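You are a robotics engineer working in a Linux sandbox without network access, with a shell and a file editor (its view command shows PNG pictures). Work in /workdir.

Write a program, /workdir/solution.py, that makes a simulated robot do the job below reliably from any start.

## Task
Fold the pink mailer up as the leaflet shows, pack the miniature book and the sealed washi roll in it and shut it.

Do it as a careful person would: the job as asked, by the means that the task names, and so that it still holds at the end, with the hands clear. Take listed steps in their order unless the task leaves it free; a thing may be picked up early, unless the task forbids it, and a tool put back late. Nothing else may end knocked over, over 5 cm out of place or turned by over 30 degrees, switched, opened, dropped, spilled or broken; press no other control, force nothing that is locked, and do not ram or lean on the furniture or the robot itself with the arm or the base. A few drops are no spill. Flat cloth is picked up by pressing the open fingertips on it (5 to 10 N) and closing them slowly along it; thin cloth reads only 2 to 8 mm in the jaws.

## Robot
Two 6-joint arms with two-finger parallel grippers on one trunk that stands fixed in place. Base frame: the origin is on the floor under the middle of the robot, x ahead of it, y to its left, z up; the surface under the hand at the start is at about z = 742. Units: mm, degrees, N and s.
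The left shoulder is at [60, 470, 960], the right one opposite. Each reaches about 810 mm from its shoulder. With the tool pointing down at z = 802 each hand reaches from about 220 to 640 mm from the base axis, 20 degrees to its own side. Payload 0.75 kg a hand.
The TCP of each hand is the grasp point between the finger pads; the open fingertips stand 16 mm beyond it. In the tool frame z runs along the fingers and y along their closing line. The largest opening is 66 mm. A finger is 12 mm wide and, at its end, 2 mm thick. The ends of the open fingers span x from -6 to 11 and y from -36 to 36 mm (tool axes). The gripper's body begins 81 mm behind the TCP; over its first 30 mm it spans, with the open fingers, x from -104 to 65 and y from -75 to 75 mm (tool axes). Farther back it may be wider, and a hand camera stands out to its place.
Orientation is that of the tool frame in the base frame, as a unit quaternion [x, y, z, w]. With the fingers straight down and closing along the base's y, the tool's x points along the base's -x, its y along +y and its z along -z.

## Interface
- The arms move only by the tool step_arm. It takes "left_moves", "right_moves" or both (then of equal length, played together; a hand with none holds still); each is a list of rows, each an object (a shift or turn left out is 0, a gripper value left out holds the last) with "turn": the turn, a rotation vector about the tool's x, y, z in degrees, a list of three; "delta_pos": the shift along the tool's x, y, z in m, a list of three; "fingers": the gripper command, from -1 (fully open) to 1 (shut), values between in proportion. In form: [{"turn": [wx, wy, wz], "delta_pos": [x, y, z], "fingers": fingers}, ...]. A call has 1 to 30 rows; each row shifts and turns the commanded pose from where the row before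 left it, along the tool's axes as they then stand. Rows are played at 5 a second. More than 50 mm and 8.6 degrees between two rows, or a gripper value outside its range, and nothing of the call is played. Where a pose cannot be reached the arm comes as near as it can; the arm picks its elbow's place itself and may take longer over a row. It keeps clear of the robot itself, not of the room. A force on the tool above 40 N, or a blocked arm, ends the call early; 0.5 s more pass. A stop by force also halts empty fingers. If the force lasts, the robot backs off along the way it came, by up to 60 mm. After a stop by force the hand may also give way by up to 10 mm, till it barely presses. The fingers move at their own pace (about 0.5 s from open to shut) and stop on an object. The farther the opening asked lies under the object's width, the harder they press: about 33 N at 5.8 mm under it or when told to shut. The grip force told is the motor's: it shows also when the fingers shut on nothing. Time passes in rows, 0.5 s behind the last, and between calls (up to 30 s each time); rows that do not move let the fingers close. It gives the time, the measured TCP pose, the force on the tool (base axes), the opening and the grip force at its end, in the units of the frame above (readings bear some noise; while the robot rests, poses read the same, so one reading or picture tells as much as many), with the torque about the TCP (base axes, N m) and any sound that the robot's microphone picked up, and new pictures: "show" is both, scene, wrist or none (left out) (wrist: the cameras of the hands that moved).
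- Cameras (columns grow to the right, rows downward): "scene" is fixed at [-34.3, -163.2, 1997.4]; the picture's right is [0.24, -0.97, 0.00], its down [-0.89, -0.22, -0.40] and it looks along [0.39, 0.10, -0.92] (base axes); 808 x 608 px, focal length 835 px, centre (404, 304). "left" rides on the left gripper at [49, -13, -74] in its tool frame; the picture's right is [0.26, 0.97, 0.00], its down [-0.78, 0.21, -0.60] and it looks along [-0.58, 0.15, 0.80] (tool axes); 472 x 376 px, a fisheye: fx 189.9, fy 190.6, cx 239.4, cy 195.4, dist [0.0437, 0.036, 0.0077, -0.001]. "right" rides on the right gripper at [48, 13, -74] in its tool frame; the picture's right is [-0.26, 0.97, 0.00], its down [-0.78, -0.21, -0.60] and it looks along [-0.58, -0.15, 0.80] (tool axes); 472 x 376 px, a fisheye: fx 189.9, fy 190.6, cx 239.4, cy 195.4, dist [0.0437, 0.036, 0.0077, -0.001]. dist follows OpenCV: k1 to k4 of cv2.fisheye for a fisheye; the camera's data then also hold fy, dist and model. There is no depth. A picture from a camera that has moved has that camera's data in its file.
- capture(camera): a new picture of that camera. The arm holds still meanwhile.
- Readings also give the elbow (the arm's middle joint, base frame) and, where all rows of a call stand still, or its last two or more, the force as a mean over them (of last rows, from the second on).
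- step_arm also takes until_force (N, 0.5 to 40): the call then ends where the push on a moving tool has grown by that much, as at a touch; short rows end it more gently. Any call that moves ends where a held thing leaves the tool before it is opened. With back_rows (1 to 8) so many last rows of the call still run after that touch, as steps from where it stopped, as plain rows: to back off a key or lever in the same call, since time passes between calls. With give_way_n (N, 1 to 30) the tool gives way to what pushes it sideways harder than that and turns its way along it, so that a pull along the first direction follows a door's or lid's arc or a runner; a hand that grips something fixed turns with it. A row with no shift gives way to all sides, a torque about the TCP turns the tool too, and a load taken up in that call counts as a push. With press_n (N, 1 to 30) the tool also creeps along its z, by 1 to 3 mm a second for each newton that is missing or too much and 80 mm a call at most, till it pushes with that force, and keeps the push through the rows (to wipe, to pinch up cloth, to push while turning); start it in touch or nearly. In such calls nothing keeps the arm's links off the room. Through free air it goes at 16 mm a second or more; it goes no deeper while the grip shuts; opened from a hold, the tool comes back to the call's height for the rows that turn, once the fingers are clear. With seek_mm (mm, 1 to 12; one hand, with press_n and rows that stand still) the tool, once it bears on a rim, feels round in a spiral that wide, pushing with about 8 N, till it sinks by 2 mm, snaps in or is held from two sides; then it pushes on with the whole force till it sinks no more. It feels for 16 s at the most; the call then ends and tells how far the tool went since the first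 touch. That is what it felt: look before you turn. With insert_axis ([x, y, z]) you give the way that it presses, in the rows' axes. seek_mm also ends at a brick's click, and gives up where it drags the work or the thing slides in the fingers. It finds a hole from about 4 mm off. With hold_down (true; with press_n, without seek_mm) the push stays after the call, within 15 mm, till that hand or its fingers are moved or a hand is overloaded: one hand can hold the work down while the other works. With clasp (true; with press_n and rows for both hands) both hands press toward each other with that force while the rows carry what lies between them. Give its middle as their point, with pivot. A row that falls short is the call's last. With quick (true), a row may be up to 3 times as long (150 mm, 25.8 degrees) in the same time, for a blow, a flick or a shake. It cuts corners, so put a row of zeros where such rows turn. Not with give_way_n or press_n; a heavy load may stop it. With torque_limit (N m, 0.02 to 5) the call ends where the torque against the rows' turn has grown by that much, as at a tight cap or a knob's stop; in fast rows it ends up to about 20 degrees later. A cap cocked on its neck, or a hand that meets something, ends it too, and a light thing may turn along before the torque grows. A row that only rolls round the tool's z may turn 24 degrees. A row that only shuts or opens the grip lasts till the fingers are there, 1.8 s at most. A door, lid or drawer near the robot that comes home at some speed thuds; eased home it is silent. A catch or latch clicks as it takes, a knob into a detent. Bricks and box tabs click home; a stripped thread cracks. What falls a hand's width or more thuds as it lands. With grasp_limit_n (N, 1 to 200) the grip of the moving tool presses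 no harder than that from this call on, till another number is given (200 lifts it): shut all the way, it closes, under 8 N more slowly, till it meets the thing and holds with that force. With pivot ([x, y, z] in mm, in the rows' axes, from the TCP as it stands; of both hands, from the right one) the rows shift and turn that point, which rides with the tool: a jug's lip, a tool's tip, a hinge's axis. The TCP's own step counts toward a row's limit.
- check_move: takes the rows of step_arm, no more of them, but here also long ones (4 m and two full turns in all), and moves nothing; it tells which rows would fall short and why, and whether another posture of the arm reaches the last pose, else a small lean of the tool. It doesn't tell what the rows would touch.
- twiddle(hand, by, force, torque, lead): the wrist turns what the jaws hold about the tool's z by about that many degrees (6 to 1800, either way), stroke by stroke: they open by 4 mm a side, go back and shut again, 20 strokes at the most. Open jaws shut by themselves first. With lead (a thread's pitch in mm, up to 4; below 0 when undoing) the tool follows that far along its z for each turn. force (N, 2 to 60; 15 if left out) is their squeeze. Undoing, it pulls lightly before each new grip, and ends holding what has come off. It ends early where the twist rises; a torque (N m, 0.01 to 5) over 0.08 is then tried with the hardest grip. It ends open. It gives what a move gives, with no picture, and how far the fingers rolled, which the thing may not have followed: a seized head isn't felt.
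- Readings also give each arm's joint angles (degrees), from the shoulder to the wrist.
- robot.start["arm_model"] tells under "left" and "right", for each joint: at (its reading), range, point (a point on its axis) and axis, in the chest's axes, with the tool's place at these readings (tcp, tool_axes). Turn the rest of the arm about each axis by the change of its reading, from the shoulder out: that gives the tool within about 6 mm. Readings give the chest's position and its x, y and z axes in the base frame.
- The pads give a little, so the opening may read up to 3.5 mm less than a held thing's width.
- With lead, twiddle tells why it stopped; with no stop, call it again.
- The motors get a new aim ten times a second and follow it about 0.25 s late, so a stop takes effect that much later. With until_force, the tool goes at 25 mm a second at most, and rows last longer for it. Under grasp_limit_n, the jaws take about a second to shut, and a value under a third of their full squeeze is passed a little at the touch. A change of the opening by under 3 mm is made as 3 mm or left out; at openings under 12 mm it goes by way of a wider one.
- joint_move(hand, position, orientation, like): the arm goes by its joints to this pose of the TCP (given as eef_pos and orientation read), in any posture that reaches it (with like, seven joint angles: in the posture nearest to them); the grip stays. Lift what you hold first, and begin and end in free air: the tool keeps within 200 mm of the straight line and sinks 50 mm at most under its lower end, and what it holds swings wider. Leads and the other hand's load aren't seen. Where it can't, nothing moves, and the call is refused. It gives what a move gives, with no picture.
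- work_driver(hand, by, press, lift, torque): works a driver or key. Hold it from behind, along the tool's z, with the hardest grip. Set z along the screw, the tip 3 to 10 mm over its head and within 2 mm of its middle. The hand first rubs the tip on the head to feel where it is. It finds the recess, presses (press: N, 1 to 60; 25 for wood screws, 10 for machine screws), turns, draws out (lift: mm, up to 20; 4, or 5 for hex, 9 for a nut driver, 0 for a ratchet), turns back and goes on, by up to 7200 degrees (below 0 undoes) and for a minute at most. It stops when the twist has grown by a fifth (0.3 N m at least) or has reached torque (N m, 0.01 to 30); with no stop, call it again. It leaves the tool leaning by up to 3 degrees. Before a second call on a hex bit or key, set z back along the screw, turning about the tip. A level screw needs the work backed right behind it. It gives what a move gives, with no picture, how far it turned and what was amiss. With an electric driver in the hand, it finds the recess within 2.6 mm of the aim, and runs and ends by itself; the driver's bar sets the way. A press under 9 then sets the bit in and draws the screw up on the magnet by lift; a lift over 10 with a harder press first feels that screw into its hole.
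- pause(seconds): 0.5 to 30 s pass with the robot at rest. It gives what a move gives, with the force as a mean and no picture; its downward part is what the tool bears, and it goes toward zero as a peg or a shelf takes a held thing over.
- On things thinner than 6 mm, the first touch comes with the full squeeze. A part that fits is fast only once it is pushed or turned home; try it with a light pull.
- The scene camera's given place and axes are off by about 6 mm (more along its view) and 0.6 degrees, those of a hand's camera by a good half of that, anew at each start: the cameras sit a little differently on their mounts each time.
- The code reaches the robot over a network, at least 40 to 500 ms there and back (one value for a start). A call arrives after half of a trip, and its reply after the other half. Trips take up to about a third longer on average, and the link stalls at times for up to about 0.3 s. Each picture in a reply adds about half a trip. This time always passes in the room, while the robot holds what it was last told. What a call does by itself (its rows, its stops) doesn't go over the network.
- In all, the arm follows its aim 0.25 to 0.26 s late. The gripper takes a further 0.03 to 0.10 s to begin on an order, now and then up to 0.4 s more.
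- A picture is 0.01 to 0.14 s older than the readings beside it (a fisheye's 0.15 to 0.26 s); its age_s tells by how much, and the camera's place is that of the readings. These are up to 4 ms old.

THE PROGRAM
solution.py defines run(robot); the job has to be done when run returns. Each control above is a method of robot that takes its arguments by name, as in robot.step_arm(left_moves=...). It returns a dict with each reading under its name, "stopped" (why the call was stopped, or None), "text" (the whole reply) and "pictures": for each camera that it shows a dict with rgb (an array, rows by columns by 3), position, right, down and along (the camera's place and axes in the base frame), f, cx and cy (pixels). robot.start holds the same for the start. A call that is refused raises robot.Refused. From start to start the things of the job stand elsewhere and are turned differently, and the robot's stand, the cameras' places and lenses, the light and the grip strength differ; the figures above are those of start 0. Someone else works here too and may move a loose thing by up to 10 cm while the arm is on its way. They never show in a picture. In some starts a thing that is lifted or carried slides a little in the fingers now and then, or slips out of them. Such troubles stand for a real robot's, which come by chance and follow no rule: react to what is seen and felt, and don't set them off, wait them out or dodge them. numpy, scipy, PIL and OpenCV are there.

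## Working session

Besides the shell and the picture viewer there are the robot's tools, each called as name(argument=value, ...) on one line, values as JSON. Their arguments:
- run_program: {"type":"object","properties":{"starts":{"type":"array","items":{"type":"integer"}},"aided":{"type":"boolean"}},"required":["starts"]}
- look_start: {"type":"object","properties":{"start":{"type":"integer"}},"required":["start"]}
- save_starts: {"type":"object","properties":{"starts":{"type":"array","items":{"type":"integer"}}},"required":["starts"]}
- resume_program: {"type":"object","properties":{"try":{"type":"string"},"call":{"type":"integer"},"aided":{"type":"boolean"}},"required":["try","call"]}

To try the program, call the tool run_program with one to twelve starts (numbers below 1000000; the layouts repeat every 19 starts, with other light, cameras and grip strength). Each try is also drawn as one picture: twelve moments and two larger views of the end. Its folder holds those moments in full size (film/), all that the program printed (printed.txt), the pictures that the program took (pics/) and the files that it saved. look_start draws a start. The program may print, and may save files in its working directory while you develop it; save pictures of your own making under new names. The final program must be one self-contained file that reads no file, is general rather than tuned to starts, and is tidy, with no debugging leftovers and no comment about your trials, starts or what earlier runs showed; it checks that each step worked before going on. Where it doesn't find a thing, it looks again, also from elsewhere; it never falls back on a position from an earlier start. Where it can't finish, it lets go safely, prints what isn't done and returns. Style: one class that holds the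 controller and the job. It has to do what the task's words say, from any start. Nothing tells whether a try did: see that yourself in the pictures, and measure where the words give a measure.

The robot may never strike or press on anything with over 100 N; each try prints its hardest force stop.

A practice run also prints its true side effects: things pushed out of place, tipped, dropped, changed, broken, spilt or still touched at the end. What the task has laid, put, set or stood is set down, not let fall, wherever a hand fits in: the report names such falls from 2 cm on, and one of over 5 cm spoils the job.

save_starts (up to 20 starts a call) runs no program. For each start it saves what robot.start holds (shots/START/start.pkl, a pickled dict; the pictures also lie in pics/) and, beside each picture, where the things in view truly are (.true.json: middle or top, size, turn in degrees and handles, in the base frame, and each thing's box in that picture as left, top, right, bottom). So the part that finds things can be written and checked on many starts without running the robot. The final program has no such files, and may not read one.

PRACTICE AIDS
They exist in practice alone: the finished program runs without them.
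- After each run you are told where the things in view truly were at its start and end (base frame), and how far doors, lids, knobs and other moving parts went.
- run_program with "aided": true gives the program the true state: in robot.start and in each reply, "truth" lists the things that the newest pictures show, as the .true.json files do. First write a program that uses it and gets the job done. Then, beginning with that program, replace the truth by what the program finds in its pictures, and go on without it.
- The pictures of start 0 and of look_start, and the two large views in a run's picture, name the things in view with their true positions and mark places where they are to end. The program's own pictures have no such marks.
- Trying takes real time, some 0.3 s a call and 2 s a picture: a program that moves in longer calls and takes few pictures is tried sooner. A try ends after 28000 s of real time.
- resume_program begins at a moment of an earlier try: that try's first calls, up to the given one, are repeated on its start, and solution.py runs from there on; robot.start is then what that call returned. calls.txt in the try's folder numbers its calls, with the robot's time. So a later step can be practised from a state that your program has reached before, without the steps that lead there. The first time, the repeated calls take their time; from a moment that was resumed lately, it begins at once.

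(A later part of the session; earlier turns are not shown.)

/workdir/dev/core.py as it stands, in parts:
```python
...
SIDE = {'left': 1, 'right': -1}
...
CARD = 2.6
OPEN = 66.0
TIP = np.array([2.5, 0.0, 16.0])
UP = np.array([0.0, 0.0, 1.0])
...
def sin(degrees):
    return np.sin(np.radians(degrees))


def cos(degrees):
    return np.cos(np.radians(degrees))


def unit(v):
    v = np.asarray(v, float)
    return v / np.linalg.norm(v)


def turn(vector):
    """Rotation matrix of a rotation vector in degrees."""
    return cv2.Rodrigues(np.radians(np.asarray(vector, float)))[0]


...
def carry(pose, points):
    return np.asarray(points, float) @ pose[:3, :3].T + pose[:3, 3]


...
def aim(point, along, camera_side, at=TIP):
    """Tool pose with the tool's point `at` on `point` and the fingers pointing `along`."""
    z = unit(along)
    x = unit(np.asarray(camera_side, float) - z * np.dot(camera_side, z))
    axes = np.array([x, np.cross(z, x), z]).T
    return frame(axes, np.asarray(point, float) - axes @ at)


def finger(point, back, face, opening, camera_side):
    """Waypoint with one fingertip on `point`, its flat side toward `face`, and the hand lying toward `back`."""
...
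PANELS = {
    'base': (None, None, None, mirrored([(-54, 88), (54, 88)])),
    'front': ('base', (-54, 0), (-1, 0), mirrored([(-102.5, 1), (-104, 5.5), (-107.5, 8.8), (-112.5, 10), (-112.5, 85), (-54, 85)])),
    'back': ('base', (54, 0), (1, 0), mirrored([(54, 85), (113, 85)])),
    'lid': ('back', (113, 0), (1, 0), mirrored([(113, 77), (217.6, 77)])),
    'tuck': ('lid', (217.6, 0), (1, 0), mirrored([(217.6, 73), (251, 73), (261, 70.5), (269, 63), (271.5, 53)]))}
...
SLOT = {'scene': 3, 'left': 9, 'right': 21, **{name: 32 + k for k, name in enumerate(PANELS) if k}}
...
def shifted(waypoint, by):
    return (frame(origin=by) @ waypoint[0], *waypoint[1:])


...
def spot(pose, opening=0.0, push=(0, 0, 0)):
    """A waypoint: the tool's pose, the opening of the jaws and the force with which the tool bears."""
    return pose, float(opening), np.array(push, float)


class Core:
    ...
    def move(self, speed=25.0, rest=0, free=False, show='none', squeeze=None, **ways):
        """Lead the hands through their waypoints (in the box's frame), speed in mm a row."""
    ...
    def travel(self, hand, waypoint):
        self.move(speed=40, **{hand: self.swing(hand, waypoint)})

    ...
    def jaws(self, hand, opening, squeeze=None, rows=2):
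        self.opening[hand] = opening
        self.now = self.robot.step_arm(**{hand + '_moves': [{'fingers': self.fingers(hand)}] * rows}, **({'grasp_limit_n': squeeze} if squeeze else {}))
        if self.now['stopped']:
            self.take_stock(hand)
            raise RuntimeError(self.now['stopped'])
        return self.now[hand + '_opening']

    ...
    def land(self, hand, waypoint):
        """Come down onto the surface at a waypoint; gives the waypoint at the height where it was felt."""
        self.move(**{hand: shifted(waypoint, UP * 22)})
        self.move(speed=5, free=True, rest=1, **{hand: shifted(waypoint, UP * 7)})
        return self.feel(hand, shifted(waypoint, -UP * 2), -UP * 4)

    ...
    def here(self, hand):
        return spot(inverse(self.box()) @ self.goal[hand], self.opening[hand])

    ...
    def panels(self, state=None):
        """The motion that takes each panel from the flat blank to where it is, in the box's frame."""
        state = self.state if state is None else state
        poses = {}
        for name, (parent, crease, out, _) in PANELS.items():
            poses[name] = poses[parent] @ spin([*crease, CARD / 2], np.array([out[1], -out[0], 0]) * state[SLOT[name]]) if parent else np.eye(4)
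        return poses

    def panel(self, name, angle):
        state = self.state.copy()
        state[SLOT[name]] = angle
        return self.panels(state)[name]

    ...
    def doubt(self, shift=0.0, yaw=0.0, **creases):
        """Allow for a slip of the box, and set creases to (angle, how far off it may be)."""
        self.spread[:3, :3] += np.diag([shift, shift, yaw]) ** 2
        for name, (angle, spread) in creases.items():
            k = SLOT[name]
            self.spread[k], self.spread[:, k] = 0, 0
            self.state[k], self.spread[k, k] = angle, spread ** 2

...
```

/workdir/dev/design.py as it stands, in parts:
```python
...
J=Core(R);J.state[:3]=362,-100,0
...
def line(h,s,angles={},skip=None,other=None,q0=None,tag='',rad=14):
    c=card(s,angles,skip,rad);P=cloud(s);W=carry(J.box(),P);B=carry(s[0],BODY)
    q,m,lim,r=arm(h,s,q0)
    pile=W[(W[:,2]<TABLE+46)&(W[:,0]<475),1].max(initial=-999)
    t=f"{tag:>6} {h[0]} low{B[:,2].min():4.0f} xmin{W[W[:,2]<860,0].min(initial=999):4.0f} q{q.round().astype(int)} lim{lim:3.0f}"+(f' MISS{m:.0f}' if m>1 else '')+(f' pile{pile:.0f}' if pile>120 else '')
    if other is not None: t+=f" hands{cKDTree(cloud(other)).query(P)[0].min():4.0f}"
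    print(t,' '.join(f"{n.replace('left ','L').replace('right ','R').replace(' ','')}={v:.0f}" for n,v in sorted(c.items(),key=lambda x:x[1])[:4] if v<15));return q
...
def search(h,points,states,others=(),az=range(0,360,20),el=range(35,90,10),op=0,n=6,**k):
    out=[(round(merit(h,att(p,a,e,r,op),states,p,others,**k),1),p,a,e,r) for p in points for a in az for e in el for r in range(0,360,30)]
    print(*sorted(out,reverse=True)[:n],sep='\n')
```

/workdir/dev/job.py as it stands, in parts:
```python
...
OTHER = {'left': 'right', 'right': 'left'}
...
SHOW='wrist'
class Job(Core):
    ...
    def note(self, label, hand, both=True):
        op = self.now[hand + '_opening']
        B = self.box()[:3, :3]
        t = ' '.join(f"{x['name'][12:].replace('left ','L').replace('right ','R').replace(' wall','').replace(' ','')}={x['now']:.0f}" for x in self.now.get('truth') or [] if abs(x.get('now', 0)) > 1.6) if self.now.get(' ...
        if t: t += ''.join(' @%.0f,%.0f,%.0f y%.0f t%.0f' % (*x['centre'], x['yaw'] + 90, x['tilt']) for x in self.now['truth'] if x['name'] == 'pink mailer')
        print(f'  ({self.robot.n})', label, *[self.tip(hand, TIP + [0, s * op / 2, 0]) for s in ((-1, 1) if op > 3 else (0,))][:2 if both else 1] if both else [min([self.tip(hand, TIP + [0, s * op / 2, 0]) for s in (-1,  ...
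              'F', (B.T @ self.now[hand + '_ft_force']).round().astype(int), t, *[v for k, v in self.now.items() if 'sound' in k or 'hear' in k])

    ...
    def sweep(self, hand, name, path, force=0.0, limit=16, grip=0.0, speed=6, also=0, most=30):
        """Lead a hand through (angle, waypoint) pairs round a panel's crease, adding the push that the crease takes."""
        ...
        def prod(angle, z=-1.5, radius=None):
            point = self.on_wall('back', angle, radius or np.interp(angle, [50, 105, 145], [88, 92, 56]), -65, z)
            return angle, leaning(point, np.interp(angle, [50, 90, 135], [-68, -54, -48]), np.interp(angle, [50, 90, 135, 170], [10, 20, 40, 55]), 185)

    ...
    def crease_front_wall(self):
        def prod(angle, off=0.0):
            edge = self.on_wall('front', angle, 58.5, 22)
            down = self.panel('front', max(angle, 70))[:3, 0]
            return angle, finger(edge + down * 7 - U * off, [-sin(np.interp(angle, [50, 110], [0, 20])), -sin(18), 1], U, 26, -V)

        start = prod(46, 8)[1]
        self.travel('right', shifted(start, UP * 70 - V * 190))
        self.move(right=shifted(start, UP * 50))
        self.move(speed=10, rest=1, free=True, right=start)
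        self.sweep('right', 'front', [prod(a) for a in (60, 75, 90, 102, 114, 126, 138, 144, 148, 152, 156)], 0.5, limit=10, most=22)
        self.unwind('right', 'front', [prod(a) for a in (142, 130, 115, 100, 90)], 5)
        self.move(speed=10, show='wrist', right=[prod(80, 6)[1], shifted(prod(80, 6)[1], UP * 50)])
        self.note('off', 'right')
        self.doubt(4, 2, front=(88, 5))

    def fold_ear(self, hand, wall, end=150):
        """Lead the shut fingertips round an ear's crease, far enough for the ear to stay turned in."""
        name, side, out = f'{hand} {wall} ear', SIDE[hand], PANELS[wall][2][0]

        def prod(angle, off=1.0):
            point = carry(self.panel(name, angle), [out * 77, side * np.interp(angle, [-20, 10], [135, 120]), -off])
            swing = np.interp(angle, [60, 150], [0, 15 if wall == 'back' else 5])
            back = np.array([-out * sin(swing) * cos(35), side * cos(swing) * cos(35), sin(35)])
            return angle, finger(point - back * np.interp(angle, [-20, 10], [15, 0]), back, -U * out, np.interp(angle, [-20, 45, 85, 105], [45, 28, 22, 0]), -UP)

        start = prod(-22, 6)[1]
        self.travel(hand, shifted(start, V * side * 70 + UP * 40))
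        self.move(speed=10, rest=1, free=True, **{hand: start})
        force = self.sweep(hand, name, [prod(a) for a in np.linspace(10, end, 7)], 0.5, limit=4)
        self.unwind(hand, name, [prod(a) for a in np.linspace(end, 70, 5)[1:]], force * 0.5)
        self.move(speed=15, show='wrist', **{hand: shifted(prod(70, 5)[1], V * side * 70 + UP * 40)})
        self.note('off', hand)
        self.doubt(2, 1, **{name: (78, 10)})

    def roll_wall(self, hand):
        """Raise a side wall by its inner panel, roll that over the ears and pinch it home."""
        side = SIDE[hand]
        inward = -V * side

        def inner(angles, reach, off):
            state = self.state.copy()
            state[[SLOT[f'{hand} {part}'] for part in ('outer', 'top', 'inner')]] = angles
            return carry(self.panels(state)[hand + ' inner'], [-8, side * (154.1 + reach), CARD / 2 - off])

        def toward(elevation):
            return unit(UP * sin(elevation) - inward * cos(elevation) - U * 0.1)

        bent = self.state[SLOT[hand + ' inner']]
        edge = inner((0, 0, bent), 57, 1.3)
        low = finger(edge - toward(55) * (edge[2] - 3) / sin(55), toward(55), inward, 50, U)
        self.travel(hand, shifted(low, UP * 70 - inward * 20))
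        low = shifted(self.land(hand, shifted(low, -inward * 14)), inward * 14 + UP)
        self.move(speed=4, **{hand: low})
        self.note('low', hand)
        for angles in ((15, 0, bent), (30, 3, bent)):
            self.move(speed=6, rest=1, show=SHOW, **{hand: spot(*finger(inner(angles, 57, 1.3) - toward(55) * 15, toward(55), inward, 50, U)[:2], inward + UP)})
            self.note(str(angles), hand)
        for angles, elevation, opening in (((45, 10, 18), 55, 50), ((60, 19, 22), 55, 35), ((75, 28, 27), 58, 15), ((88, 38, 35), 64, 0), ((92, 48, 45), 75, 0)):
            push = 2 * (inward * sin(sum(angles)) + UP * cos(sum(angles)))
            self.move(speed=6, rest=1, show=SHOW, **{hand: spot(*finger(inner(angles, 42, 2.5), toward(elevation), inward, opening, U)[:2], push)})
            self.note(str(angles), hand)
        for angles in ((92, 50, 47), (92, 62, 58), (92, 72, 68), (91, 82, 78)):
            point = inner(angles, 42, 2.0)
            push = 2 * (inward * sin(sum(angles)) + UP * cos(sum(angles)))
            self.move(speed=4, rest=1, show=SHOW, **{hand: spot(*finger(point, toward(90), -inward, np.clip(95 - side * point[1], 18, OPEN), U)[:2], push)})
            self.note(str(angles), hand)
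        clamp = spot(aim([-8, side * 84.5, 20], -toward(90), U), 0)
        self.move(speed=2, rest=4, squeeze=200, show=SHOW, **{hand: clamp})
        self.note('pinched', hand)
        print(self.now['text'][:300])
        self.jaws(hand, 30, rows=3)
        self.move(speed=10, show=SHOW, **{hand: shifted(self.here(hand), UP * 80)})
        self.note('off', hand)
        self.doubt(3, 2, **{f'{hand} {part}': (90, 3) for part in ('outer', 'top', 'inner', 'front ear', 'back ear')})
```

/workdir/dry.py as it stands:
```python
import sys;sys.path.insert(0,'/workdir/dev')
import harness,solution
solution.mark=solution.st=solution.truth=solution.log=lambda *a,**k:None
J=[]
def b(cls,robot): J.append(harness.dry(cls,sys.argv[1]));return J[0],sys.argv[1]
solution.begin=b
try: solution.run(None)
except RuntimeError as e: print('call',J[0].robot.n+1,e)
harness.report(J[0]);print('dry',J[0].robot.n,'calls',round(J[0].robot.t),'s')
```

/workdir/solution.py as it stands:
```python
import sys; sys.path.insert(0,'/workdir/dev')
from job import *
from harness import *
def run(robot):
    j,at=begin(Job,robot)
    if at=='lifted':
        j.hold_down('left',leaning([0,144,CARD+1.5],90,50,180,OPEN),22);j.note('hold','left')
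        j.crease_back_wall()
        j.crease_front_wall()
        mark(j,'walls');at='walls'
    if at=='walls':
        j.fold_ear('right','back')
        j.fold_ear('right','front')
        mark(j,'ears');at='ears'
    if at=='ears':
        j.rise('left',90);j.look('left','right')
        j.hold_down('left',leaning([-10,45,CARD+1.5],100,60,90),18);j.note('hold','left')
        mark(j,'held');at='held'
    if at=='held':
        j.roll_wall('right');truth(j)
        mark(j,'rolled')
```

```bash
cd /workdir && python3 - <<'E'
s=open('dev/job.py').read()
a=s.index("        def prod(angle, off=1.0):");b=s.index("        self.travel(hand, shifted(start, V * side * 70 + UP * 40))")
s=s[:a]+'''        def prod(angle, off=1.0):
            point = carry(self.panel(name, angle), [out * 91, side * np.interp(angle, [-20, 10, 90, 120, 150], [135, 120, 110, 111, 122]), -off])
            swing = np.interp(angle, [50, 130], [0, 20 if wall == 'back' else 3])
            back = np.array([-out * sin(swing) * cos(26), side * cos(swing) * cos(26), sin(26)])
            return angle, finger(point - back * np.interp(angle, [-20, 10], [15, 0]), back, -U * out, np.interp(angle, [-20, 45, 80, 100], [45, 30, 26, 0]), -UP)

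        start = prod(-22, 6)[1]
'''+s[b:]
s=s.replace("def fold_ear(self, hand, wall, end=150)","def fold_ear(self, hand, wall, end=145)")
s=s.replace("""        self.travel(hand, shifted(start, V * side * 70 + UP * 40))
        self.move(speed=10, rest=1, free=True, **{hand: start})""","""        self.travel(hand, shifted(start, V * side * 90 + UP * 40))
        self.move(speed=10, rest=1, free=True, **{hand: start})""")
s=s.replace("self.move(speed=10, show='wrist', right=[prod(80, 6)[1], shifted(prod(80, 6)[1], UP * 50)])","self.move(speed=10, show='wrist', right=[prod(80, 6)[1], shifted(prod(80, 6)[1], UP * 50)])\n        self.move(right=shifted(self.here('right'), -V * 190))")
s=s.replace("return unit(UP * sin(elevation) - inward * cos(elevation) - U * 0.1)","return unit(UP * sin(elevation) - inward * cos(elevation) + U * ahead * 0.1)")
s=s.replace("inward = -V * side\n","inward, ahead = -V * side, -1\n")
open('dev/job.py','w').write(s)
E
cat > tmp/d12.py <<'E'
import sys;sys.path.insert(0,'/workdir/dev')
from design import *
from job import *
J.__class__=Job
J.state[:3]=359,-74,2
for hand in ('right','left'):
 side=SIDE[hand]
 for cam in (U,-U):
  for lean in (0.1,0.25):
   print(hand,cam,lean)
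   for el,v,z in ((55,205,3),(55,130,100),(75,40,62),(90,50,30),(90,84,20)):
    back=unit(UP*sin(el)+V*side*cos(el)-U*lean)
    line(hand,finger([-8,side*v,z],back,V*side,30,cam),{'front':86,'back':87,f'{hand} front ear':85,f'{hand} back ear':85},tag=f'{el},{v}')
E
python3 tmp/d12.py
```

```text
right [1. 0. 0.] 0.1
55,205 r low  18 xmin 236 q[ 11  28 134  83  34 110] lim 42 Rinner=0
55,130 r low 115 xmin 320 q[ 25  11 130  61  34 150] lim 25 
 75,40 r low 118 xmin 313 q[  46   23  110   12   33 -146] lim 29 Rfrontear=12
 90,50 r low 112 xmin 305 q[  51   31  102   -6   44 -127] lim 39 Rfrontear=-1 Rbackear=6
 90,84 r low 102 xmin 233 q[  48   29  108   -6   39 -130] lim 41 Rfrontear=2 Rbackear=6
right [1. 0. 0.] 0.25
55,205 r low  12 xmin 214 q[ 13  27 140 107  32  82] lim 38 Rinner=-0
55,130 r low 109 xmin 315 q[ 28   9 135  77  24 131] lim 43 
 75,40 r low 111 xmin 303 q[  50   21  115   -2   24 -133] lim 42 Rfrontear=11
 90,50 r low 101 xmin 217 q[  54   29  107  -19   37 -114] lim 41 Rfrontear=-1 Rbackear=9
 90,84 r low  91 xmin 217 q[  51   27  114  -20   32 -115] lim 43 Rfrontear=1 Rbackear=9 front=12
right [-1. -0. -0.] 0.1
55,205 r low  18 xmin 290 q[ 11  28 133  81  34 -69] lim 42 Rinner=0
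55,130 r low 115 xmin 327 q[ 25  12 129  60  34 -30] lim 49 
 75,40 r low 118 xmin 322 q[ 46  24 109  12  34  34] lim 46 tuck=-1 lid=-0 Rwing=4 Rfrontear=13
 90,50 r low 112 xmin 285 q[ 50  31 101  -6  45  52] lim 39 tuck=-1 lid=-1 Rwing=-1 Rfrontear=-1
 90,84 r low 102 xmin 284 q[ 47  29 107  -6  40  50] lim 41 lid=-1 Rwing=-1 tuck=2 Rfrontear=2
right [-1. -0. -0.] 0.25
55,205 r low  15 xmin 275 q[ 13  27 139 105  31 -96] lim 39 Rinner=-0
55,130 r low 112 xmin 323 q[ 28   9 134  75  24 -47] lim 44 
 75,40 r low 113 xmin 310 q[ 49  22 114  -1  24  46] lim 48 tuck=-0 lid=11 Rfrontear=12
 90,50 r low 101 xmin 270 q[ 53  29 106 -18  38  65] lim 41 tuck=-1 Rfrontear=-1 lid=0 Rwing=0
 90,84 r low  91 xmin 269 q[ 50  27 113 -20  33  64] lim 43 lid=-1 Rwing=-1 Rfrontear=2 tuck=2
left [1. 0. 0.] 0.1
55,205 l low  18 xmin 215 q[ 39  31 125 -78 -22 -59] lim 39 pile270 Linner=0
55,130 l low 115 xmin 303 q[ 47  21 112  51  22 175] lim  0 MISS20 
 75,40 l low 118 xmin 302 q[  59   41   76    3   47 -122] lim 29 Lfrontear=12
 90,50 l low 112 xmin 300 q[  61   51   61   -6   65 -115] lim 19 Lfrontear=-1 Lbackear=6
 90,84 l low 102 xmin 226 q[  59   46   74   -6   58 -116] lim 24 Lfrontear=2 Lbackear=6
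left [1. 0. 0.] 0.25
55,205 l low  12 xmin 194 q[ 43  30 129 -42 -20 -96] lim 40 pile271 Linner=-0
55,130 l low 109 xmin 298 q[ 51  20 117  50  11 175] lim  0 MISS15 
 75,40 l low 111 xmin 293 q[  62   40   81  -10   41 -112] lim 30 Lfrontear=11
 90,50 l low 101 xmin 213 q[  64   49   67  -15   59 -107] lim 21 Lfrontear=-1 Lbackear=8
 90,84 l low  91 xmin 210 q[  63   44   79  -16   52 -106] lim 26 Lfrontear=1 Lbackear=9 front=12
left [-1. -0. -0.] 0.1
55,205 l low  18 xmin 271 q[ 38  31 124 100  22 -57] lim 39 pile270 Linner=0
55,130 l low 115 xmin 310 q[ 47  22 112  50  23   3] lim 48 
 75,40 l low 118 xmin 315 q[58 42 75  3 47 58] lim 28 tuck=-1 lid=-0 Lwing=4 Lfrontear=13
 90,50 l low 112 xmin 280 q[61 52 60 -6 66 65] lim 18 tuck=-1 lid=-1 Lwing=-1 Lfrontear=-1
 90,84 l low 102 xmin 277 q[59 47 73 -6 58 64] lim 23 lid=-1 Lwing=-1 tuck=2 Lfrontear=2
left [-1. -0. -0.] 0.25
55,205 l low  15 xmin 257 q[ 42  30 128 135  19 -94] lim 40 pile271 Linner=-0
55,130 l low 112 xmin 305 q[ 50  20 116  48  11   2] lim 50 
 75,40 l low 113 xmin 301 q[61 40 80 -9 41 67] lim 30 tuck=-0 lid=11 Lfrontear=12
 90,50 l low 101 xmin 265 q[ 64  49  66 -15  60  73] lim 21 tuck=-1 Lfrontear=-1 lid=0 Lwing=0
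 90,84 l low  91 xmin 262 q[ 62  45  78 -16  53  73] lim 25 lid=-1 Lwing=-1 Lfrontear=2 tuck=2
```

```bash
cd /workdir && cat > tmp/d12.py <<'E'
import sys;sys.path.insert(0,'/workdir/dev')
from design import *
from job import *
J.__class__=Job
J.state[:3]=359,-90,0
for hand in ('right','left'):
 side=SIDE[hand]
 for yaw0 in (0,30):
   print(hand,yaw0)
   for el,v,z,yaw,lean,op in ((73,208,3,1,-.1,40),(73,185,60,1,-.1,30),(73,130,100,.7,0,10),(78,70,90,.2,.1,0),(85,40,62,0,.1,0),(90,50,30,0,.1,-45),(90,84,20,0,.1,0)):
    back=unit(UP*sin(el)+V*side*cos(el)-U*lean)
    R=turn(UP*yaw*yaw0*side)
    s=finger([-8,side*v,z],back,R@V*-side*np.sign(op+.1),abs(op),R@U)
    line(hand,s,{'front':86,'back':87,f'{hand} front ear':90,f'{hand} back ear':90},tag=f'{el},{v}')
E
python3 tmp/d12.py
```

```text
right 0
73,208 r low  66 xmin 251 q[ 22  24 124  32  35 175] lim  0 MISS4 Rinner=-0
73,185 r low 121 xmin 327 q[  25   16  121   26   44 -173] lim  2 
73,130 r low 162 xmin 339 q[  34   11  119   21   42 -161] lim 14 
 78,70 r low 154 xmin 331 q[  45   17  112    7   39 -141] lim 34 
 85,40 r low 137 xmin 316 q[  50   26  103   -2   44 -129] lim 44 
 90,50 r low 112 xmin 305 q[  49   28  107   -7   42 -126] lim 42 Rfrontear=9 Rbackear=11
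 90,84 r low 102 xmin 230 q[  48   28  109   -7   39 -127] lim 42 Rfrontear=-1 Rbackear=4
right 30
73,208 r low  67 xmin 291 q[  22   25  122   31   36 -153] lim 22 Rinner=-1
73,185 r low 123 xmin 318 q[  25   17  120   26   44 -143] lim 32 
73,130 r low 160 xmin 336 q[  34   11  118   21   43 -139] lim 36 
 78,70 r low 155 xmin 329 q[  45   17  112    7   39 -135] lim 40 
 85,40 r low 137 xmin 316 q[  50   26  103   -2   44 -129] lim 44 
 90,50 r low 112 xmin 305 q[  49   28  107   -7   42 -126] lim 42 Rfrontear=9 Rbackear=11
 90,84 r low 102 xmin 230 q[  48   28  109   -7   39 -127] lim 42 Rfrontear=-1 Rbackear=4
left 0
73,208 l low  66 xmin 251 q[  45   36   99   25   40 -153] lim 22 pile160 Linner=-0
73,185 l low 121 xmin 327 q[  46   31   94   21   48 -146] lim 29 
73,130 l low 162 xmin 339 q[  52   31   87   14   50 -135] lim 39 
 78,70 l low 154 xmin 331 q[  59   40   71    1   56 -122] lim 30 
 85,40 l low 137 xmin 316 q[  62   54   50   -3   69 -117] lim 16 
 90,50 l low 112 xmin 305 q[  61   53   58   -6   67 -117] lim 17 Lfrontear=9 Lbackear=11
 90,84 l low 102 xmin 230 q[  61   52   63   -6   63 -117] lim 18 Lfrontear=-1 Lbackear=3
left 30
73,208 l low  67 xmin 291 q[  44   37   97   25   41 -123] lim 33 pile167 Linner=-1
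73,185 l low 123 xmin 318 q[  46   32   93   21   49 -116] lim 38 
73,130 l low 160 xmin 336 q[  52   31   86   13   50 -114] lim 39 
 78,70 l low 155 xmin 329 q[  59   40   71    1   56 -116] lim 30 
 85,40 l low 137 xmin 316 q[  62   54   50   -3   69 -117] lim 16 
 90,50 l low 112 xmin 305 q[  61   53   58   -6   67 -117] lim 17 Lfrontear=9 Lbackear=11
 90,84 l low 102 xmin 230 q[  61   52   63   -6   63 -117] lim 18 Lfrontear=-1 Lbackear=3
```

```bash
cd /workdir && python3 - <<'E'
s=open('dev/job.py').read()
a=s.index("    def roll_wall(self, hand):")
s=s[:a]+'''    def roll_wall(self, hand):
        """Raise a side wall by its inner panel, roll that over the ears and pinch it home."""
        side = SIDE[hand]
        inward = -V * side
        parts = [SLOT[f'{hand} {part}'] for part in ('outer', 'top', 'inner')]

        def inner(angles, reach, off):
            state = self.state.copy()
            state[parts] = angles
            return carry(self.panels(state)[hand + ' inner'], [-6, side * (154.1 + reach), CARD / 2 - off])

        def outside(point, opening, push=(0, 0, 0), past=0.0):
            away = side * point[1]
            elevation, lean = np.interp(away, [40, 130], [85, 72]), np.interp(away, [70, 185], [0.1, -0.1])
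            back = unit(UP * sin(elevation) - inward * cos(elevation) - U * lean)
            yaw = turn(-UP * np.interp(away, [50, 170], [0, 30 * (hand == 'right')]))
            return spot(*finger(point - back * past, back, yaw @ inward, opening, yaw @ U)[:2], push)

        def pushing(angles, force):
            return force * (inward * sin(sum(angles)) + UP * cos(sum(angles)))

        bent = self.state[parts[2]]
        edge = inner((0, 0, bent), 57, 1.3)
        low = outside(edge - inward * 10, 40, past=(edge[2] - 2) / sin(72))
        self.travel(hand, shifted(low, UP * 70))
        low = self.land(hand, low)
        depth = (edge[2] - carry(low[0], TIP + [0, 0, 0])[2] + 20 * cos(72) - 1.5) / sin(72)
        self.move(speed=3, rest=1, show=SHOW, **{hand: [outside(edge - inward * 10, 40, past=depth), outside(edge, 40, inward * 3, depth)]})
        self.note(f'low {depth:.1f}', hand)
        for angles in ((10, 0, bent), (22, 1, bent), (35, 5, bent + 1), (48, 11, bent + 3)):
            self.move(speed=6, rest=1, show=SHOW, **{hand: outside(inner(angles, 57, 1.3), 40, inward * 2.5 + UP, depth)})
            self.note(str(angles), hand)
        for angles, opening in (((60, 19, 24), 30), ((75, 28, 28), 15), ((88, 38, 35), 0), ((92, 48, 45), 0)):
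            self.move(speed=6, rest=1, show=SHOW, **{hand: outside(inner(angles, 40, 2.5), opening, pushing(angles, 2))})
            self.note(str(angles), hand)
        down = unit(UP - U * 0.1)
        for angles in ((92, 50, 47), (92, 62, 58), (92, 72, 68), (91, 82, 78)):
            point = inner(angles, 40, 2.0)
            self.move(speed=4, rest=1, show=SHOW, **{hand: spot(*finger(point, down, -inward, np.clip(95 - side * point[1], 18, OPEN), U)[:2], pushing(angles, 2))})
            self.note(str(angles), hand)
        self.move(speed=2, rest=4, squeeze=200, show=SHOW, **{hand: spot(aim([-6, side * 84.5, 20], -down, U), 0)})
        self.note('pinched', hand)
        print(self.now['text'][:300])
        self.jaws(hand, 30, rows=3)
        self.move(speed=10, show=SHOW, **{hand: shifted(self.here(hand), UP * 80)})
        self.note('off', hand)
        self.doubt(3, 2, **{f'{hand} {part}': (90, 3) for part in ('outer', 'top', 'inner', 'front ear', 'back ear')})
'''
open('dev/job.py','w').write(s)
E
cat > tmp/d13.py <<'E'
import sys;sys.path.insert(0,'/workdir/dev')
from design import *
from job import *
J.state[:3]=359,-85,0
dn=unit(UP-U*.1)
oth=[finger([-6,-40,62],unit([-.1,-.09,1]),V,0,U),finger([-6,-40,58],dn,-V,55,U),finger([-6,-55,30],dn,-V,40,U),finger([-6,-84,20],dn,-V,10,U)]
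st=[{'front':86,'back':87,'left back ear':-19,'left front ear':-19,'left inner':15}]
search('left',[(u,v,4) for u in (-15,0) for v in (40,60)],st,oth,az=range(70,140,10),el=range(50,80,10),n=8)
search('left',[(u,v,4) for u in (-10,0) for v in (60,72)],st,oth,az=range(70,130,10),el=range(45,80,10),n=8,op=50,rad=45)
E
python3 tmp/d13.py
```

```text
(np.float64(12.2), (-15, 60, 4), 90, 60, 90)
(np.float64(10.2), (0, 60, 4), 110, 60, 60)
(np.float64(9.1), (0, 60, 4), 120, 60, 60)
(np.float64(8.0), (0, 60, 4), 110, 60, 90)
(np.float64(7.5), (-15, 60, 4), 90, 50, 120)
(np.float64(6.9), (-15, 60, 4), 90, 50, 90)
(np.float64(6.8), (0, 60, 4), 100, 50, 30)
(np.float64(6.7), (-15, 60, 4), 100, 60, 90)
(np.float64(9.5), (0, 72, 4), 120, 75, 60)
(np.float64(9.2), (-10, 72, 4), 120, 75, 60)
(np.float64(7.4), (-10, 72, 4), 110, 75, 60)
(np.float64(6.8), (-10, 72, 4), 100, 75, 90)
(np.float64(6.7), (0, 72, 4), 110, 65, 90)
(np.float64(6.7), (-10, 72, 4), 110, 65, 90)
(np.float64(6.7), (-10, 72, 4), 100, 65, 90)
(np.float64(6.7), (-10, 72, 4), 90, 65, 90)
```

```bash
cd /workdir && sed -i 's/leaning(\[-10,45,CARD+1.5\],100,60,90)/leaning([-13,60,CARD+1.5],92,60,90)/' solution.py && python3 dry.py lifted | grep -v '^  ('
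```

```text
   look None [358.8 -74.    2.2] {'front': 88, 'back': 88, 'left inner': 13, 'right front ear': 78, 'right back ear': 78, 'right inner': 19}

call hands lowL lowR xmin reachL reachR j5L j5R j6L j6R
179 [227  31  23 275 216 277  27  55  52   8]
180 [216  31  22 275 216 283  27  54  52   2]
181 [201  31  22 275 216 283  27  52  52   1]
182 [205  31  22 275 216 272  27  52  52   1]
185 [258  31  16 232 216 329  27  62  52   4]
186 [259  31  17 237 216 308  27  61  52   5]
CARD 143r:right wing=6 144r:right wing=4 145r:right wing=6 147l:left wing=5 169r:lid=7 177r:right inner=3 178r:right inner=4 179r:right inner=7 181r:right wing=0 182r:right front ear=4 188r:right inner=3 189r:right inner=4 190r:right inner=7 193r:right inner=5 211r:tuck=6
dry 221 calls 146 s
```

```bash
cd /workdir && python3 - <<'E'
s=open('dev/job.py').read()
s=s.replace("""            back = np.array([-out * sin(swing) * cos(26), side * cos(swing) * cos(26), sin(26)])
            return angle, finger(point - back * np.interp(angle, [-20, 10], [15, 0]), back, -U * out,""","""            slope = np.interp(angle, [45, 110], [33, 27])
            back = np.array([-out * sin(swing) * cos(slope), side * cos(swing) * cos(slope), sin(slope)])
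            return angle, finger(point - back * np.interp(angle, [-20, 10], [15, 0]), back, turn(back * 12 * side) @ -U * out,""")
open('dev/job.py','w').write(s)
E
python3 dry.py lifted | grep -v '^  ('
```

```text
   look None [358.8 -74.    2.2] {'front': 88, 'back': 88, 'left inner': 13, 'right front ear': 78, 'right back ear': 78, 'right inner': 19}

call hands lowL lowR xmin reachL reachR j5L j5R j6L j6R
CARD 143r:right wing=6 144r:right wing=4 145r:right wing=6 147l:left wing=5 169r:lid=7 181r:right wing=3 182r:right front ear=6 189r:right inner=7 190r:right inner=7 192r:right wing=5 193r:right inner=7 211r:tuck=6
dry 221 calls 146 s
```

resume_program(try="runs/036_start10", call=135, aided=true)

```text
start 10: the program ran to its end; ended at 466 s after 93 calls; force stops 0; side effects: mailer is still touched; picture: runs/037_start10/film.png
truly, at the start (base frame, mm): pink mailer middle [316.0, 61.0, 743.0], turned -92.0 degrees; miniature book middle [476.0, -193.0, 751.0], turned 166.0 degrees; pink mailer inside top [320.0, 61.0, 745.0], turned -92.0 degrees; sealed washi roll middle [553.0, 236.0, 750.0], turned -68.0 degrees; pink mailer left inner wall middle [322.0, 244.0, 743.0], turned to 0.0 degrees (shut 90.0, open 0.0); pink mailer left wall top middle [321.0, 212.0, 743.0], turned to 0.0 degrees (shut 90.0, open 0.0); pink mailer left back ear middle [402.0, 167.0, 743.0], turned to 0.0 degrees (shut 90.0, open 0.0); pink mailer left outer wall middle [320.0, 179.0, 743.0], turned to -0.0 degrees (shut 90.0, open 0.0); folded blue t-shirt middle [369.0, 420.0, 773.0], turned -89.0 degrees; pink mailer left lid wing middle [485.0, 154.0, 743.0], turned to 0.0 degrees (shut 90.0, open 0.0); pink mailer left front ear middle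 [238.0, 172.0, 743.0], turned to -0.0 degrees (shut 90.0, open 0.0); folded blue t-shirt middle [379.0, 424.0, 752.0], turned -91.0 degrees; pink mailer right wall top middle [311.0, -90.0, 743.0], turned to 0.0 degrees (shut 90.0, open 0.0); pink mailer right inner wall middle [310.0, -122.0, 743.0], turned to 0.0 degrees (shut 90.0, open 0.0); pink mailer right outer wall middle [312.0, -57.0, 743.0], turned to -0.0 degrees (shut 90.0, open 0.0); pink mailer right back ear middle [395.0, -50.0, 743.0], turned to 0.0 degrees (shut 90.0, open 0.0)
truly, at the end (base frame, mm): pink mailer middle [360.0, -72.0, 743.0], turned -88.0 degrees; miniature book middle [274.0, -433.0, 749.0], turned -180.0 degrees; pink mailer inside top [364.0, -72.0, 745.0], turned -88.0 degrees; sealed washi roll middle [553.0, 236.0, 750.0], turned -68.0 degrees; pink mailer left outer wall middle [356.0, 46.0, 744.0], turned to 0.1 degrees (shut 90.0, open 0.0); pink mailer left front ear middle [293.0, 34.0, 771.0], turned to -13.7 degrees (shut 90.0, open 0.0); pink mailer front wall middle [302.0, -74.0, 772.0], turned to 82.4 degrees (shut 90.0, open 0.0); pink mailer left wall top middle [355.0, 79.0, 744.0], turned to -0.2 degrees (shut 90.0, open 0.0); pink mailer right front ear middle [324.0, -172.0, 774.0], turned to 53.9 degrees (shut 90.0, open 0.0); pink mailer left back ear middle [426.0, 38.0, 768.0], turned to -18.9 degrees (shut 90.0, open 0.0); pink mailer right lid wing middle [451.0, -168.0, 850.0], turned to -1.2 degrees (shut 90.0, open 0.0); pink mailer back wall middle [423.0, -70.0, 772.0], turned to 72.6 degrees (shut 90.0, open 0.0); pink mailer right back ear middle [420.0, -178.0, 772.0], turned to 15.1 degrees (shut 90.0, open 0.0); pink mailer left inner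 wall middle [354.0, 111.0, 749.0], turned to 9.8 degrees (shut 90.0, open 0.0); pink mailer right outer wall middle [364.0, -190.0, 744.0], turned to 0.0 degrees (shut 90.0, open 0.0); pink mailer lid middle [447.0, -69.0, 850.0], turned to -0.1 degrees (shut 90.0, open 0.0)
truly, parts that move: pink mailer left inner wall turns from 90 (shut) to 0 (open) degrees: 0 at the start, 0 to 35.3 on the way, 9.8 at the end; pink mailer left wall top turns from 90 (shut) to 0 (open) degrees: 0 at the start, -0.6 to 8.3 on the way, -0.2 at the end; pink mailer left back ear turns from 90 (shut) to 0 (open) degrees: 0 at the start, -34.8 to 0.3 on the way, -18.9 at the end; pink mailer left outer wall turns from 90 (shut) to 0 (open) degrees: -0 at the start, -0.2 to 2.9 on the way, 0.1 at the end; pink mailer left lid wing turns from 90 (shut) to 0 (open) degrees: 0 at the start, 0 to 0.3 on the way, 0.3 at the end; pink mailer left front ear turns from 90 (shut) to 0 (open) degrees: -0 at the start, -30.6 to 1.3 on the way, -13.7 at the end; pink mailer right wall top turns from 90 (shut) to 0 (open) degrees: 0 at the start, -3.9 to 10.9 on the way, 0.4 at the end; pink mailer right inner wall turns from 90 (shut) to 0 (open) degrees: 0 at the start, 0 to 46.8 on the way, 20.6 at the end
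ront=74 Rinner=21 Rfrontear=69 Rbackear=15 Lbackear=-19 back=73 @360,-72,743 y2 t0
  (215) (48, 11, np.float64(22.037369360951814)) [  8.3 -96.8 105.3] [  -8.3 -132.    94. ] op 40.5 F [ 0  1 -3] Lfrontear=-14 front=74 Rfrontear=69 Lbackear=-19 Rbackear=15 back=73 Linner=10 @360,-72,743 y2 t0
  (216) (60, 19, 24) [  1.3 -80.1 109.7] [  -7.1 -109.3  101.3] op 31.5 F [-2 -2 -2] Lfrontear=-14 front=74 Rfrontear=69 Lbackear=-19 back=73 Rbackear=15 Linner=10 @360,-72,743 y2 t0
  (217) (75, 28, 28) [ -5.5 -60.4 100.8] [ -7.2 -76.8  97.7] op 16.8 F [-3 -4  0] Lfrontear=-14 front=74 Rfrontear=69 Lbackear=-19 back=73 Rbackear=15 Linner=10 @360,-72,743 y2 t0
  (218) (88, 38, 35) [ -7.2 -49.   80.2] op 0.0 F [-4 -5  0] Lfrontear=-14 Rfrontear=69 front=74 Lbackear=-19 back=73 Rbackear=15 Linner=10 @360,-72,743 y2 t0
  (219) (92, 48, 45) [ -6.  -41.9  62.1] op 0.0 F [-4 -4  1] Lfrontear=-14 Rfrontear=69 front=74 back=73 Lbackear=-19 Rbackear=15 Linner=10 @360,-72,743 y2 t0
  (220) (92, 50, 47) [ -6.3 -41.3  59.1] [ -6.6 -95.7  59.3] op 54.4 F [ 3  5 -3] Rfrontear=69 Lfrontear=-14 front=74 Rbackear=15 Lbackear=-19 back=73 Linner=10 @360,-72,743 y2 t0
  (221) (92, 62, 58) [ -4.6 -44.8  43.8] [ -5.1 -96.2  44.3] op 51.4 F [0 1 2] Rfrontear=69 Lfrontear=-14 front=74 Rbackear=15 Lbackear=-19 back=73 Linner=10 @360,-72,743 y2 t0
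  (222) (92, 72, 68) [ -0.5 -57.2  31.2] [  -1.1 -100.1   31.5] op 43.0 F [ 1 -1  4] Rfrontear=64 Lfrontear=-14 Rbackear=15 front=79 Lbackear=-19 back=73 Rinner=21 Linner=10 @360,-72,743 y2 t0
  (223) (91, 82, 78) [  1.9 -73.   23.9] [   1.7 -102.1   24.3] op 29.2 F [ 2 -1  4] Rfrontear=58 Lfrontear=-14 Rbackear=15 front=83 Lbackear=-19 Rinner=21 back=73 Linner=10 @360,-72,743 y2 t0
  (224) pinched [ -4.7 -86.2  20.5] op 0.0 F [1 0 2] Rfrontear=56 Lfrontear=-14 Rbackear=15 front=83 Lbackear=-19 Rinner=21 back=73 Linner=10 @360,-72,743 y2 t0
clock: 460.2
left_eef_pos: [330.2, -2.1, 753.1]
left_orientation: [0.97, -0.034, 0.002, 0.24]
left_ft_force: [-0.3, 1.2, 24.8]
left_mean force: [-0.5, 0.42, 24.29]
left_torque: [-0.16, -0.07, -0.05]
left_opening: 0.0
left_grip_force: 12.3
left_joint angles: [54.3, 43.5, 0.0, 90.1, 36.0, 28.4, -159.0
  (226) off [ -5.4 -69.4  98.6] [ -5.7 -99.4  98.8] op 30.0 F [ 0  0 -3] Lfrontear=-14 front=82 Rfrontear=54 Lbackear=-19 Rbackear=15 back=73 Linner=10 @360,-72,743 y2 t0
[227]  [360.0, -72.0, 743.0] -88.0 0 back=73 front=82 Lbackear=-19 Lfrontear=-14 Linner=10 Rbackear=15 Rfrontear=54 Rlidwing=-1
MARK rolled call 228
```

```bash
cd /workdir && sed -e 's/np.float64//g; s/Linner=1[0-9]//; s/Lbackear=-19//; s/Lfrontear=-14//' runs/037_start10/printed.txt | cut -c1-170 | sed -n '14,75p'
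```

```text
  (159) 60 f0.5 b3.9 [-85.6  24.5  43.4] F [-2 -2 -3]  front=57  back=87 Rfrontear=18 @363,-72,744 y3 t0
  (160) 75 f1.9 b0.7 [-69.3  24.3  50.4] F [ 2  6 -2]  front=74  back=87 Rfrontear=18 @363,-72,744 y3 t0
  (161) 90 f2.1 b2.5 [-57.9  24.2  52.7] F [ 0  4 -2]  front=86  back=87 Rfrontear=18 @363,-72,744 y3 t0
  (162) 102 f3.0 b2.0 [-46.6  23.7  52.5] F [-3  1  4]  front=99  back=87 Rfrontear=18 @364,-72,744 y3 t0
  (163) 114 f3.8 b2.1 [-36.2  23.5  49.8] F [-6 -4  5]  front=112  back=87 Rfrontear=18 @364,-72,746 y3 t1
  (164) 126 f4.8 b1.0 [-26.4  22.4  43.3] F [-6 -1  5]  front=126  back=87 Rfrontear=5 Router=-2 @364,-72,744 y3 t1
  (165) 138 f5.4 b0.9 [-18.8  21.6  36.1] F [-7 -4  8]  front=138 Lfrontear=-2 back=87  Rfrontear=-2 Rbackear=-16 @364,-72,743 y3 t0
  (166) 144 f6.0 b2.9 [-16.7  22.   33.8] F [-9 -9 12]  front=141 Lfrontear=-8 back=87  Rfrontear=-8 Rbackear=-16 @364,-72,743 y3 t0
  (167) 148 f8.1 b3.3 [-14.7  21.9  31.4] F [-9 -6 15]  front=145 Lfrontear=-16 back=87  Rfrontear=-16 Rbackear=-16 @364,-72,743 y3 t0
  (168) 152 f10.0 b4.2 [-13.1  21.8  29.4] F [-12  -8  20]  front=148 Lfrontear=-23 back=87  Rfrontear=-24 Rbackear=-16 @364,-72,743 y3 t0
  (169) 156 f10.0 b5.6 [13.6 19.6 35.5] F [-12 -10  22]  front=150 Lfrontear=-31 back=87  Rfrontear=-31 Rbackear=-16 @364,-72,743 y3 t0
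  (172) off [ -44.  -167.5  108.2] [ -69.4 -166.1  104.1] op 25.8 F [ 4  3 -2] 
MARK walls call 173
  (176) 10 f0.5 b-0.1 [  52.2 -119.2   40.4] F [ 5  1 -4]  Rbackear=12 Rinner=18   Rfrontear=-10 @364,-71,744 y3 t0
  (177) 32 f0.4 b3.8 [  43.8 -115.2   40.1] F [ 6  0 -4]  Rbackear=23 Rinner=18   Rfrontear=-10 @364,-71,744 y3 t0
  (178) 55 f1.8 b5.1 [  37.3 -106.6   41.4] F [ 6 -3 -3] Rbackear=33  Router=-4   Rinner=18 Rfrontear=-10 @364,-71,745 y3 t1
  (179) 78 f3.6 b7.8 [ 39.2 -99.1  42.8] F [ 5 -5 -1] Rbackear=39  Louter=2 Router=-6   Rfrontear=-10 Rinner=18 @364,-71,746 y3 t2
  (180) 100 f4.0 b6.1 [ 45.1 -92.5  41.8] F [ 4 -8  2] Rbackear=36  Router=-5   Rinner=18 Rfrontear=-10 back=100 @364,-71,746 y3 t2
  (181) 122 f4.0 b3.3 [ 50.8 -88.3  41.9] F [ 7 -5 -1] Rbackear=22  Router=-2   back=95 Rinner=18 Rfrontear=-10 @363,-71,745 y3 t1
  (182) 145 f4.0 b-5.6 [ 60.8 -85.4  41.6] F [ -4 -14   6] Rbackear=27  Router=-2   back=83 Rinner=18 Rfrontear=-10 @364,-71,745 y3 t1
  (184) off [  32.8 -170.6   81.3] [   6.1 -165.9   85.1] op 27.3 F [ 4  1 -4]    Rinner=18 Rbackear=14 Rfrontear=-10 @356,-73,744 y0 t0
  (187) 10 f0.5 b-0.6 [ -51.7 -118.9   38.6] F [-2  0 -3]  Rfrontear=19 Rinner=16  Rbackear=14  @359,-72,745 y1 t1
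  (188) 32 f0.1 b0.8 [ -40.6 -114.9   39.3] F [-4 -2  3]  Rfrontear=36 Rinner=16 Rbackear=14   @359,-72,746 y1 t1
  (189) 55 f0.9 b1.2 [ -32.3 -105.4   39.2] F [-3 -3  4]  Rfrontear=59 Router=-3 Rbackear=14  Rinner=16  @359,-72,745 y2 t1
  (190) 78 f2.3 b-0.3 [-28.3 -93.   40.8] F [-3 -3  2]  Rfrontear=84 Router=-2 Rbackear=14   Rinner=16 front=89 @359,-72,745 y2 t1
  (191) 100 f2.1 b-1.3 [-33.  -81.4  40.8] F [1 0 2] Rfrontear=104  Rbackear=14   Rinner=16 front=78 @359,-72,744 y2 t0
  (192) 122 f1.3 b0.9 [-31.2 -73.4  40.1] F [-3 -2  4] Rfrontear=114  Rbackear=14   front=77 Rinner=16 @359,-72,744 y2 t0
  (193) 145 f1.7 b-1.8 [-34.7 -56.4  39.2] F [-2 -2  3] Rfrontear=135  front=74   Rbackear=14 back=86 @359,-72,744 y2 t0
  (195) off [  -3.8 -174.6   75.3] [ -30.2 -171.8   80.2] op 26.9 F [ 3  0 -5]  Rinner=16   Rfrontear=70 Rbackear=14 @359,-72,744 y2 t0
MARK ears call 196
   look (74, 1.15) [355.1 -75.3   0.2] {'front': 76, 'back': 82, 'left inner': 13, 'right front ear': 75, 'right back ear': 78, 'right inner': 19}
  (205) hold [-15.3  60.3   2.8] op 0.0 F [ 1  0 23] 
MARK held call 206
  (211) low 16.9 [  15.7 -176.6   11.9] [  -7.3 -211.1    3.4] op 42.4 F [ -7 -12  11] Rinner=13  front=74  Rbackear=14 back=86 Rfrontear=69  @360,-72,743 y2 t0
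  (212) (10, 0, (19.037369360951814)) [  15.9 -169.1   32.6] [  -6.5 -203.2   24.2] op 41.6 F [-4 -6 -2] Rinner=31 Rwalltop=3  front=74  Rbackear=14 Rfrontear=69 back=86 
  (213) (22, 1, (19.037369360951814)) [  14.4 -152.6   58.4] [  -7.3 -185.9   49.7] op 40.7 F [ 1 -1 -4] Rinner=41  Rwalltop=11 front=74 Router=6 Rbackear=15 Rfrontear=69
  (214) (35, 5, (20.037369360951814)) [  12.7 -128.4   84.5] [  -8.7 -161.6   75.2] op 40.5 F [ 1  0 -5]  front=74 Rinner=21 Rfrontear=69 Rbackear=15  back=73 @360,-72,74
  (215) (48, 11, (22.037369360951814)) [  8.3 -96.8 105.3] [  -8.3 -132.    94. ] op 40.5 F [ 0  1 -3]  front=74 Rfrontear=69  Rbackear=15 back=73  @360,-72,743 y2 t0
  (216) (60, 19, 24) [  1.3 -80.1 109.7] [  -7.1 -109.3  101.3] op 31.5 F [-2 -2 -2]  front=74 Rfrontear=69  back=73 Rbackear=15  @360,-72,743 y2 t0
  (217) (75, 28, 28) [ -5.5 -60.4 100.8] [ -7.2 -76.8  97.7] op 16.8 F [-3 -4  0]  front=74 Rfrontear=69  back=73 Rbackear=15  @360,-72,743 y2 t0
  (218) (88, 38, 35) [ -7.2 -49.   80.2] op 0.0 F [-4 -5  0]  Rfrontear=69 front=74  back=73 Rbackear=15  @360,-72,743 y2 t0
  (219) (92, 48, 45) [ -6.  -41.9  62.1] op 0.0 F [-4 -4  1]  Rfrontear=69 front=74 back=73  Rbackear=15  @360,-72,743 y2 t0
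  (220) (92, 50, 47) [ -6.3 -41.3  59.1] [ -6.6 -95.7  59.3] op 54.4 F [ 3  5 -3] Rfrontear=69  front=74 Rbackear=15  back=73  @360,-72,743 y2 t0
  (221) (92, 62, 58) [ -4.6 -44.8  43.8] [ -5.1 -96.2  44.3] op 51.4 F [0 1 2] Rfrontear=69  front=74 Rbackear=15  back=73  @360,-72,743 y2 t0
  (222) (92, 72, 68) [ -0.5 -57.2  31.2] [  -1.1 -100.1   31.5] op 43.0 F [ 1 -1  4] Rfrontear=64  Rbackear=15 front=79  back=73 Rinner=21  @360,-72,743 y2 t0
  (223) (91, 82, 78) [  1.9 -73.   23.9] [   1.7 -102.1   24.3] op 29.2 F [ 2 -1  4] Rfrontear=58  Rbackear=15 front=83  Rinner=21 back=73  @360,-72,743 y2 t0
  (224) pinched [ -4.7 -86.2  20.5] op 0.0 F [1 0 2] Rfrontear=56  Rbackear=15 front=83  Rinner=21 back=73  @360,-72,743 y2 t0
clock: 460.2
left_eef_pos: [330.2, -2.1, 753.1]
left_orientation: [0.97, -0.034, 0.002, 0.24]
left_ft_force: [-0.3, 1.2, 24.8]
left_mean force: [-0.5, 0.42, 24.29]
left_torque: [-0.16, -0.07, -0.05]
left_opening: 0.0
left_grip_force: 12.3
left_joint angles: [54.3, 43.5, 0.0, 90.1, 36.0, 28.4, -159.0
  (226) off [ -5.4 -69.4  98.6] [ -5.7 -99.4  98.8] op 30.0 F [ 0  0 -3]  front=82 Rfrontear=54  Rbackear=15 back=73  @360,-72,743 y2 t0
[227]  [360.0, -72.0, 743.0] -88.0 0 back=73 front=82    Rbackear=15 Rfrontear=54 Rlidwing=-1
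MARK rolled call 228
```

```bash
cd /workdir
python3 - <<'E'
s=open('dev/job.py').read()
a=s.index("    def fold_ear(self");b=s.index("    def roll_wall(self")
s=s[:a]+'''    def fold_ear(self, hand, wall):
        """Lead one fingertip round an ear's crease, then pinch the ear against its wall so that it stays turned in."""
        name, side, out = f'{hand} {wall} ear', SIDE[hand], PANELS[wall][2][0]

        def jaws_at(inner, outer, v, z):
            slope = np.interp(z, [20, 34, 40], [40, 32, 25])
            back = np.array([0, side * cos(slope), sin(slope)])
            face = turn(back * side * (4 if wall == 'back' else 10)) @ U * out
            return finger([out * inner, side * v, z], back, face, max(outer - inner, 0), -UP)

        def prod(angle, off=2.0):
            point = carry(self.panel(name, angle), [out * (54 + np.interp(angle, [45, 70, 95], [20, 33, 39])), side * 126, CARD / 2 - off])
            return angle, jaws_at(out * point[0], 64, side * point[1], point[2])

        start = jaws_at(90, 64, 122, 20)
        self.travel(hand, shifted(start, V * side * 90 + UP * 40))
        self.move(speed=10, rest=1, free=True, **{hand: start})
        self.sweep(hand, name, [prod(a) for a in (0, 20, 38, 55, 72, 90, 106)], 0.5, limit=3)
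        inward = -V * side * 2
        self.move(speed=4, rest=1, show=SHOW, **{hand: spot(*jaws_at(30, 55, 71, 40)[:2], inward)})
        self.note('half', hand)
        self.move(speed=2, rest=3, show=SHOW, squeeze=20, **{hand: spot(*jaws_at(51, 51, 71, 40)[:2], inward)})
        self.note('pinched', hand)
        self.move(speed=4, rest=1, show=SHOW, **{hand: jaws_at(25, 56, 73, 40)})
        self.note('open', hand)
        self.move(speed=6, **{hand: jaws_at(25, 58, 100, 40)})
        self.move(show='wrist', **{hand: shifted(self.here(hand), V * side * 70 + UP * 40)})
        self.note('off', hand)
        self.doubt(2, 1, **{name: (88, 8)})

'''+s[b:]
s=s.replace("self.note(str(angles), hand)","self.note(str(np.round(angles)), hand)").replace("        print(self.now['text'][:300])\n","")
s=s.replace("if abs(x.get('now', 0)) > 1.6)","if abs(x.get('now', 0)) > 1.6 and OTHER[hand] not in x['name'])")
open('dev/job.py','w').write(s)
E
python3 dry.py walls | grep -v '^  ('
```

```text
   look None [358.8 -74.    2.2] {'front': 88, 'back': 88, 'left inner': 13, 'right front ear': 88, 'right back ear': 88, 'right inner': 19}
call hands lowL lowR xmin reachL reachR j5L j5R j6L j6R
CARD 180r:right inner=5 181r:right inner=5 182r:right inner=8 183r:right wing=6 184r:right wing=6 185r:right wing=7 186r:right inner=1 194r:right inner=8 200r:right inner=3 218r:tuck=6
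dry 228 calls 87 s
```

```bash
cd /workdir && sed -i 's/jaws_at(25, 58, 100, 40)/jaws_at(25, 58, 98, 48)/' dev/job.py && python3 dry.py walls | grep -v '^  ('
```

```text
   look None [358.8 -74.    2.2] {'front': 88, 'back': 88, 'left inner': 13, 'right front ear': 88, 'right back ear': 88, 'right inner': 19}
call hands lowL lowR xmin reachL reachR j5L j5R j6L j6R
CARD 180r:right inner=5 181r:right inner=5 182r:right inner=8 183r:right wing=6 184r:right wing=6 185r:right wing=7 194r:right inner=8 218r:tuck=6
dry 228 calls 87 s
```

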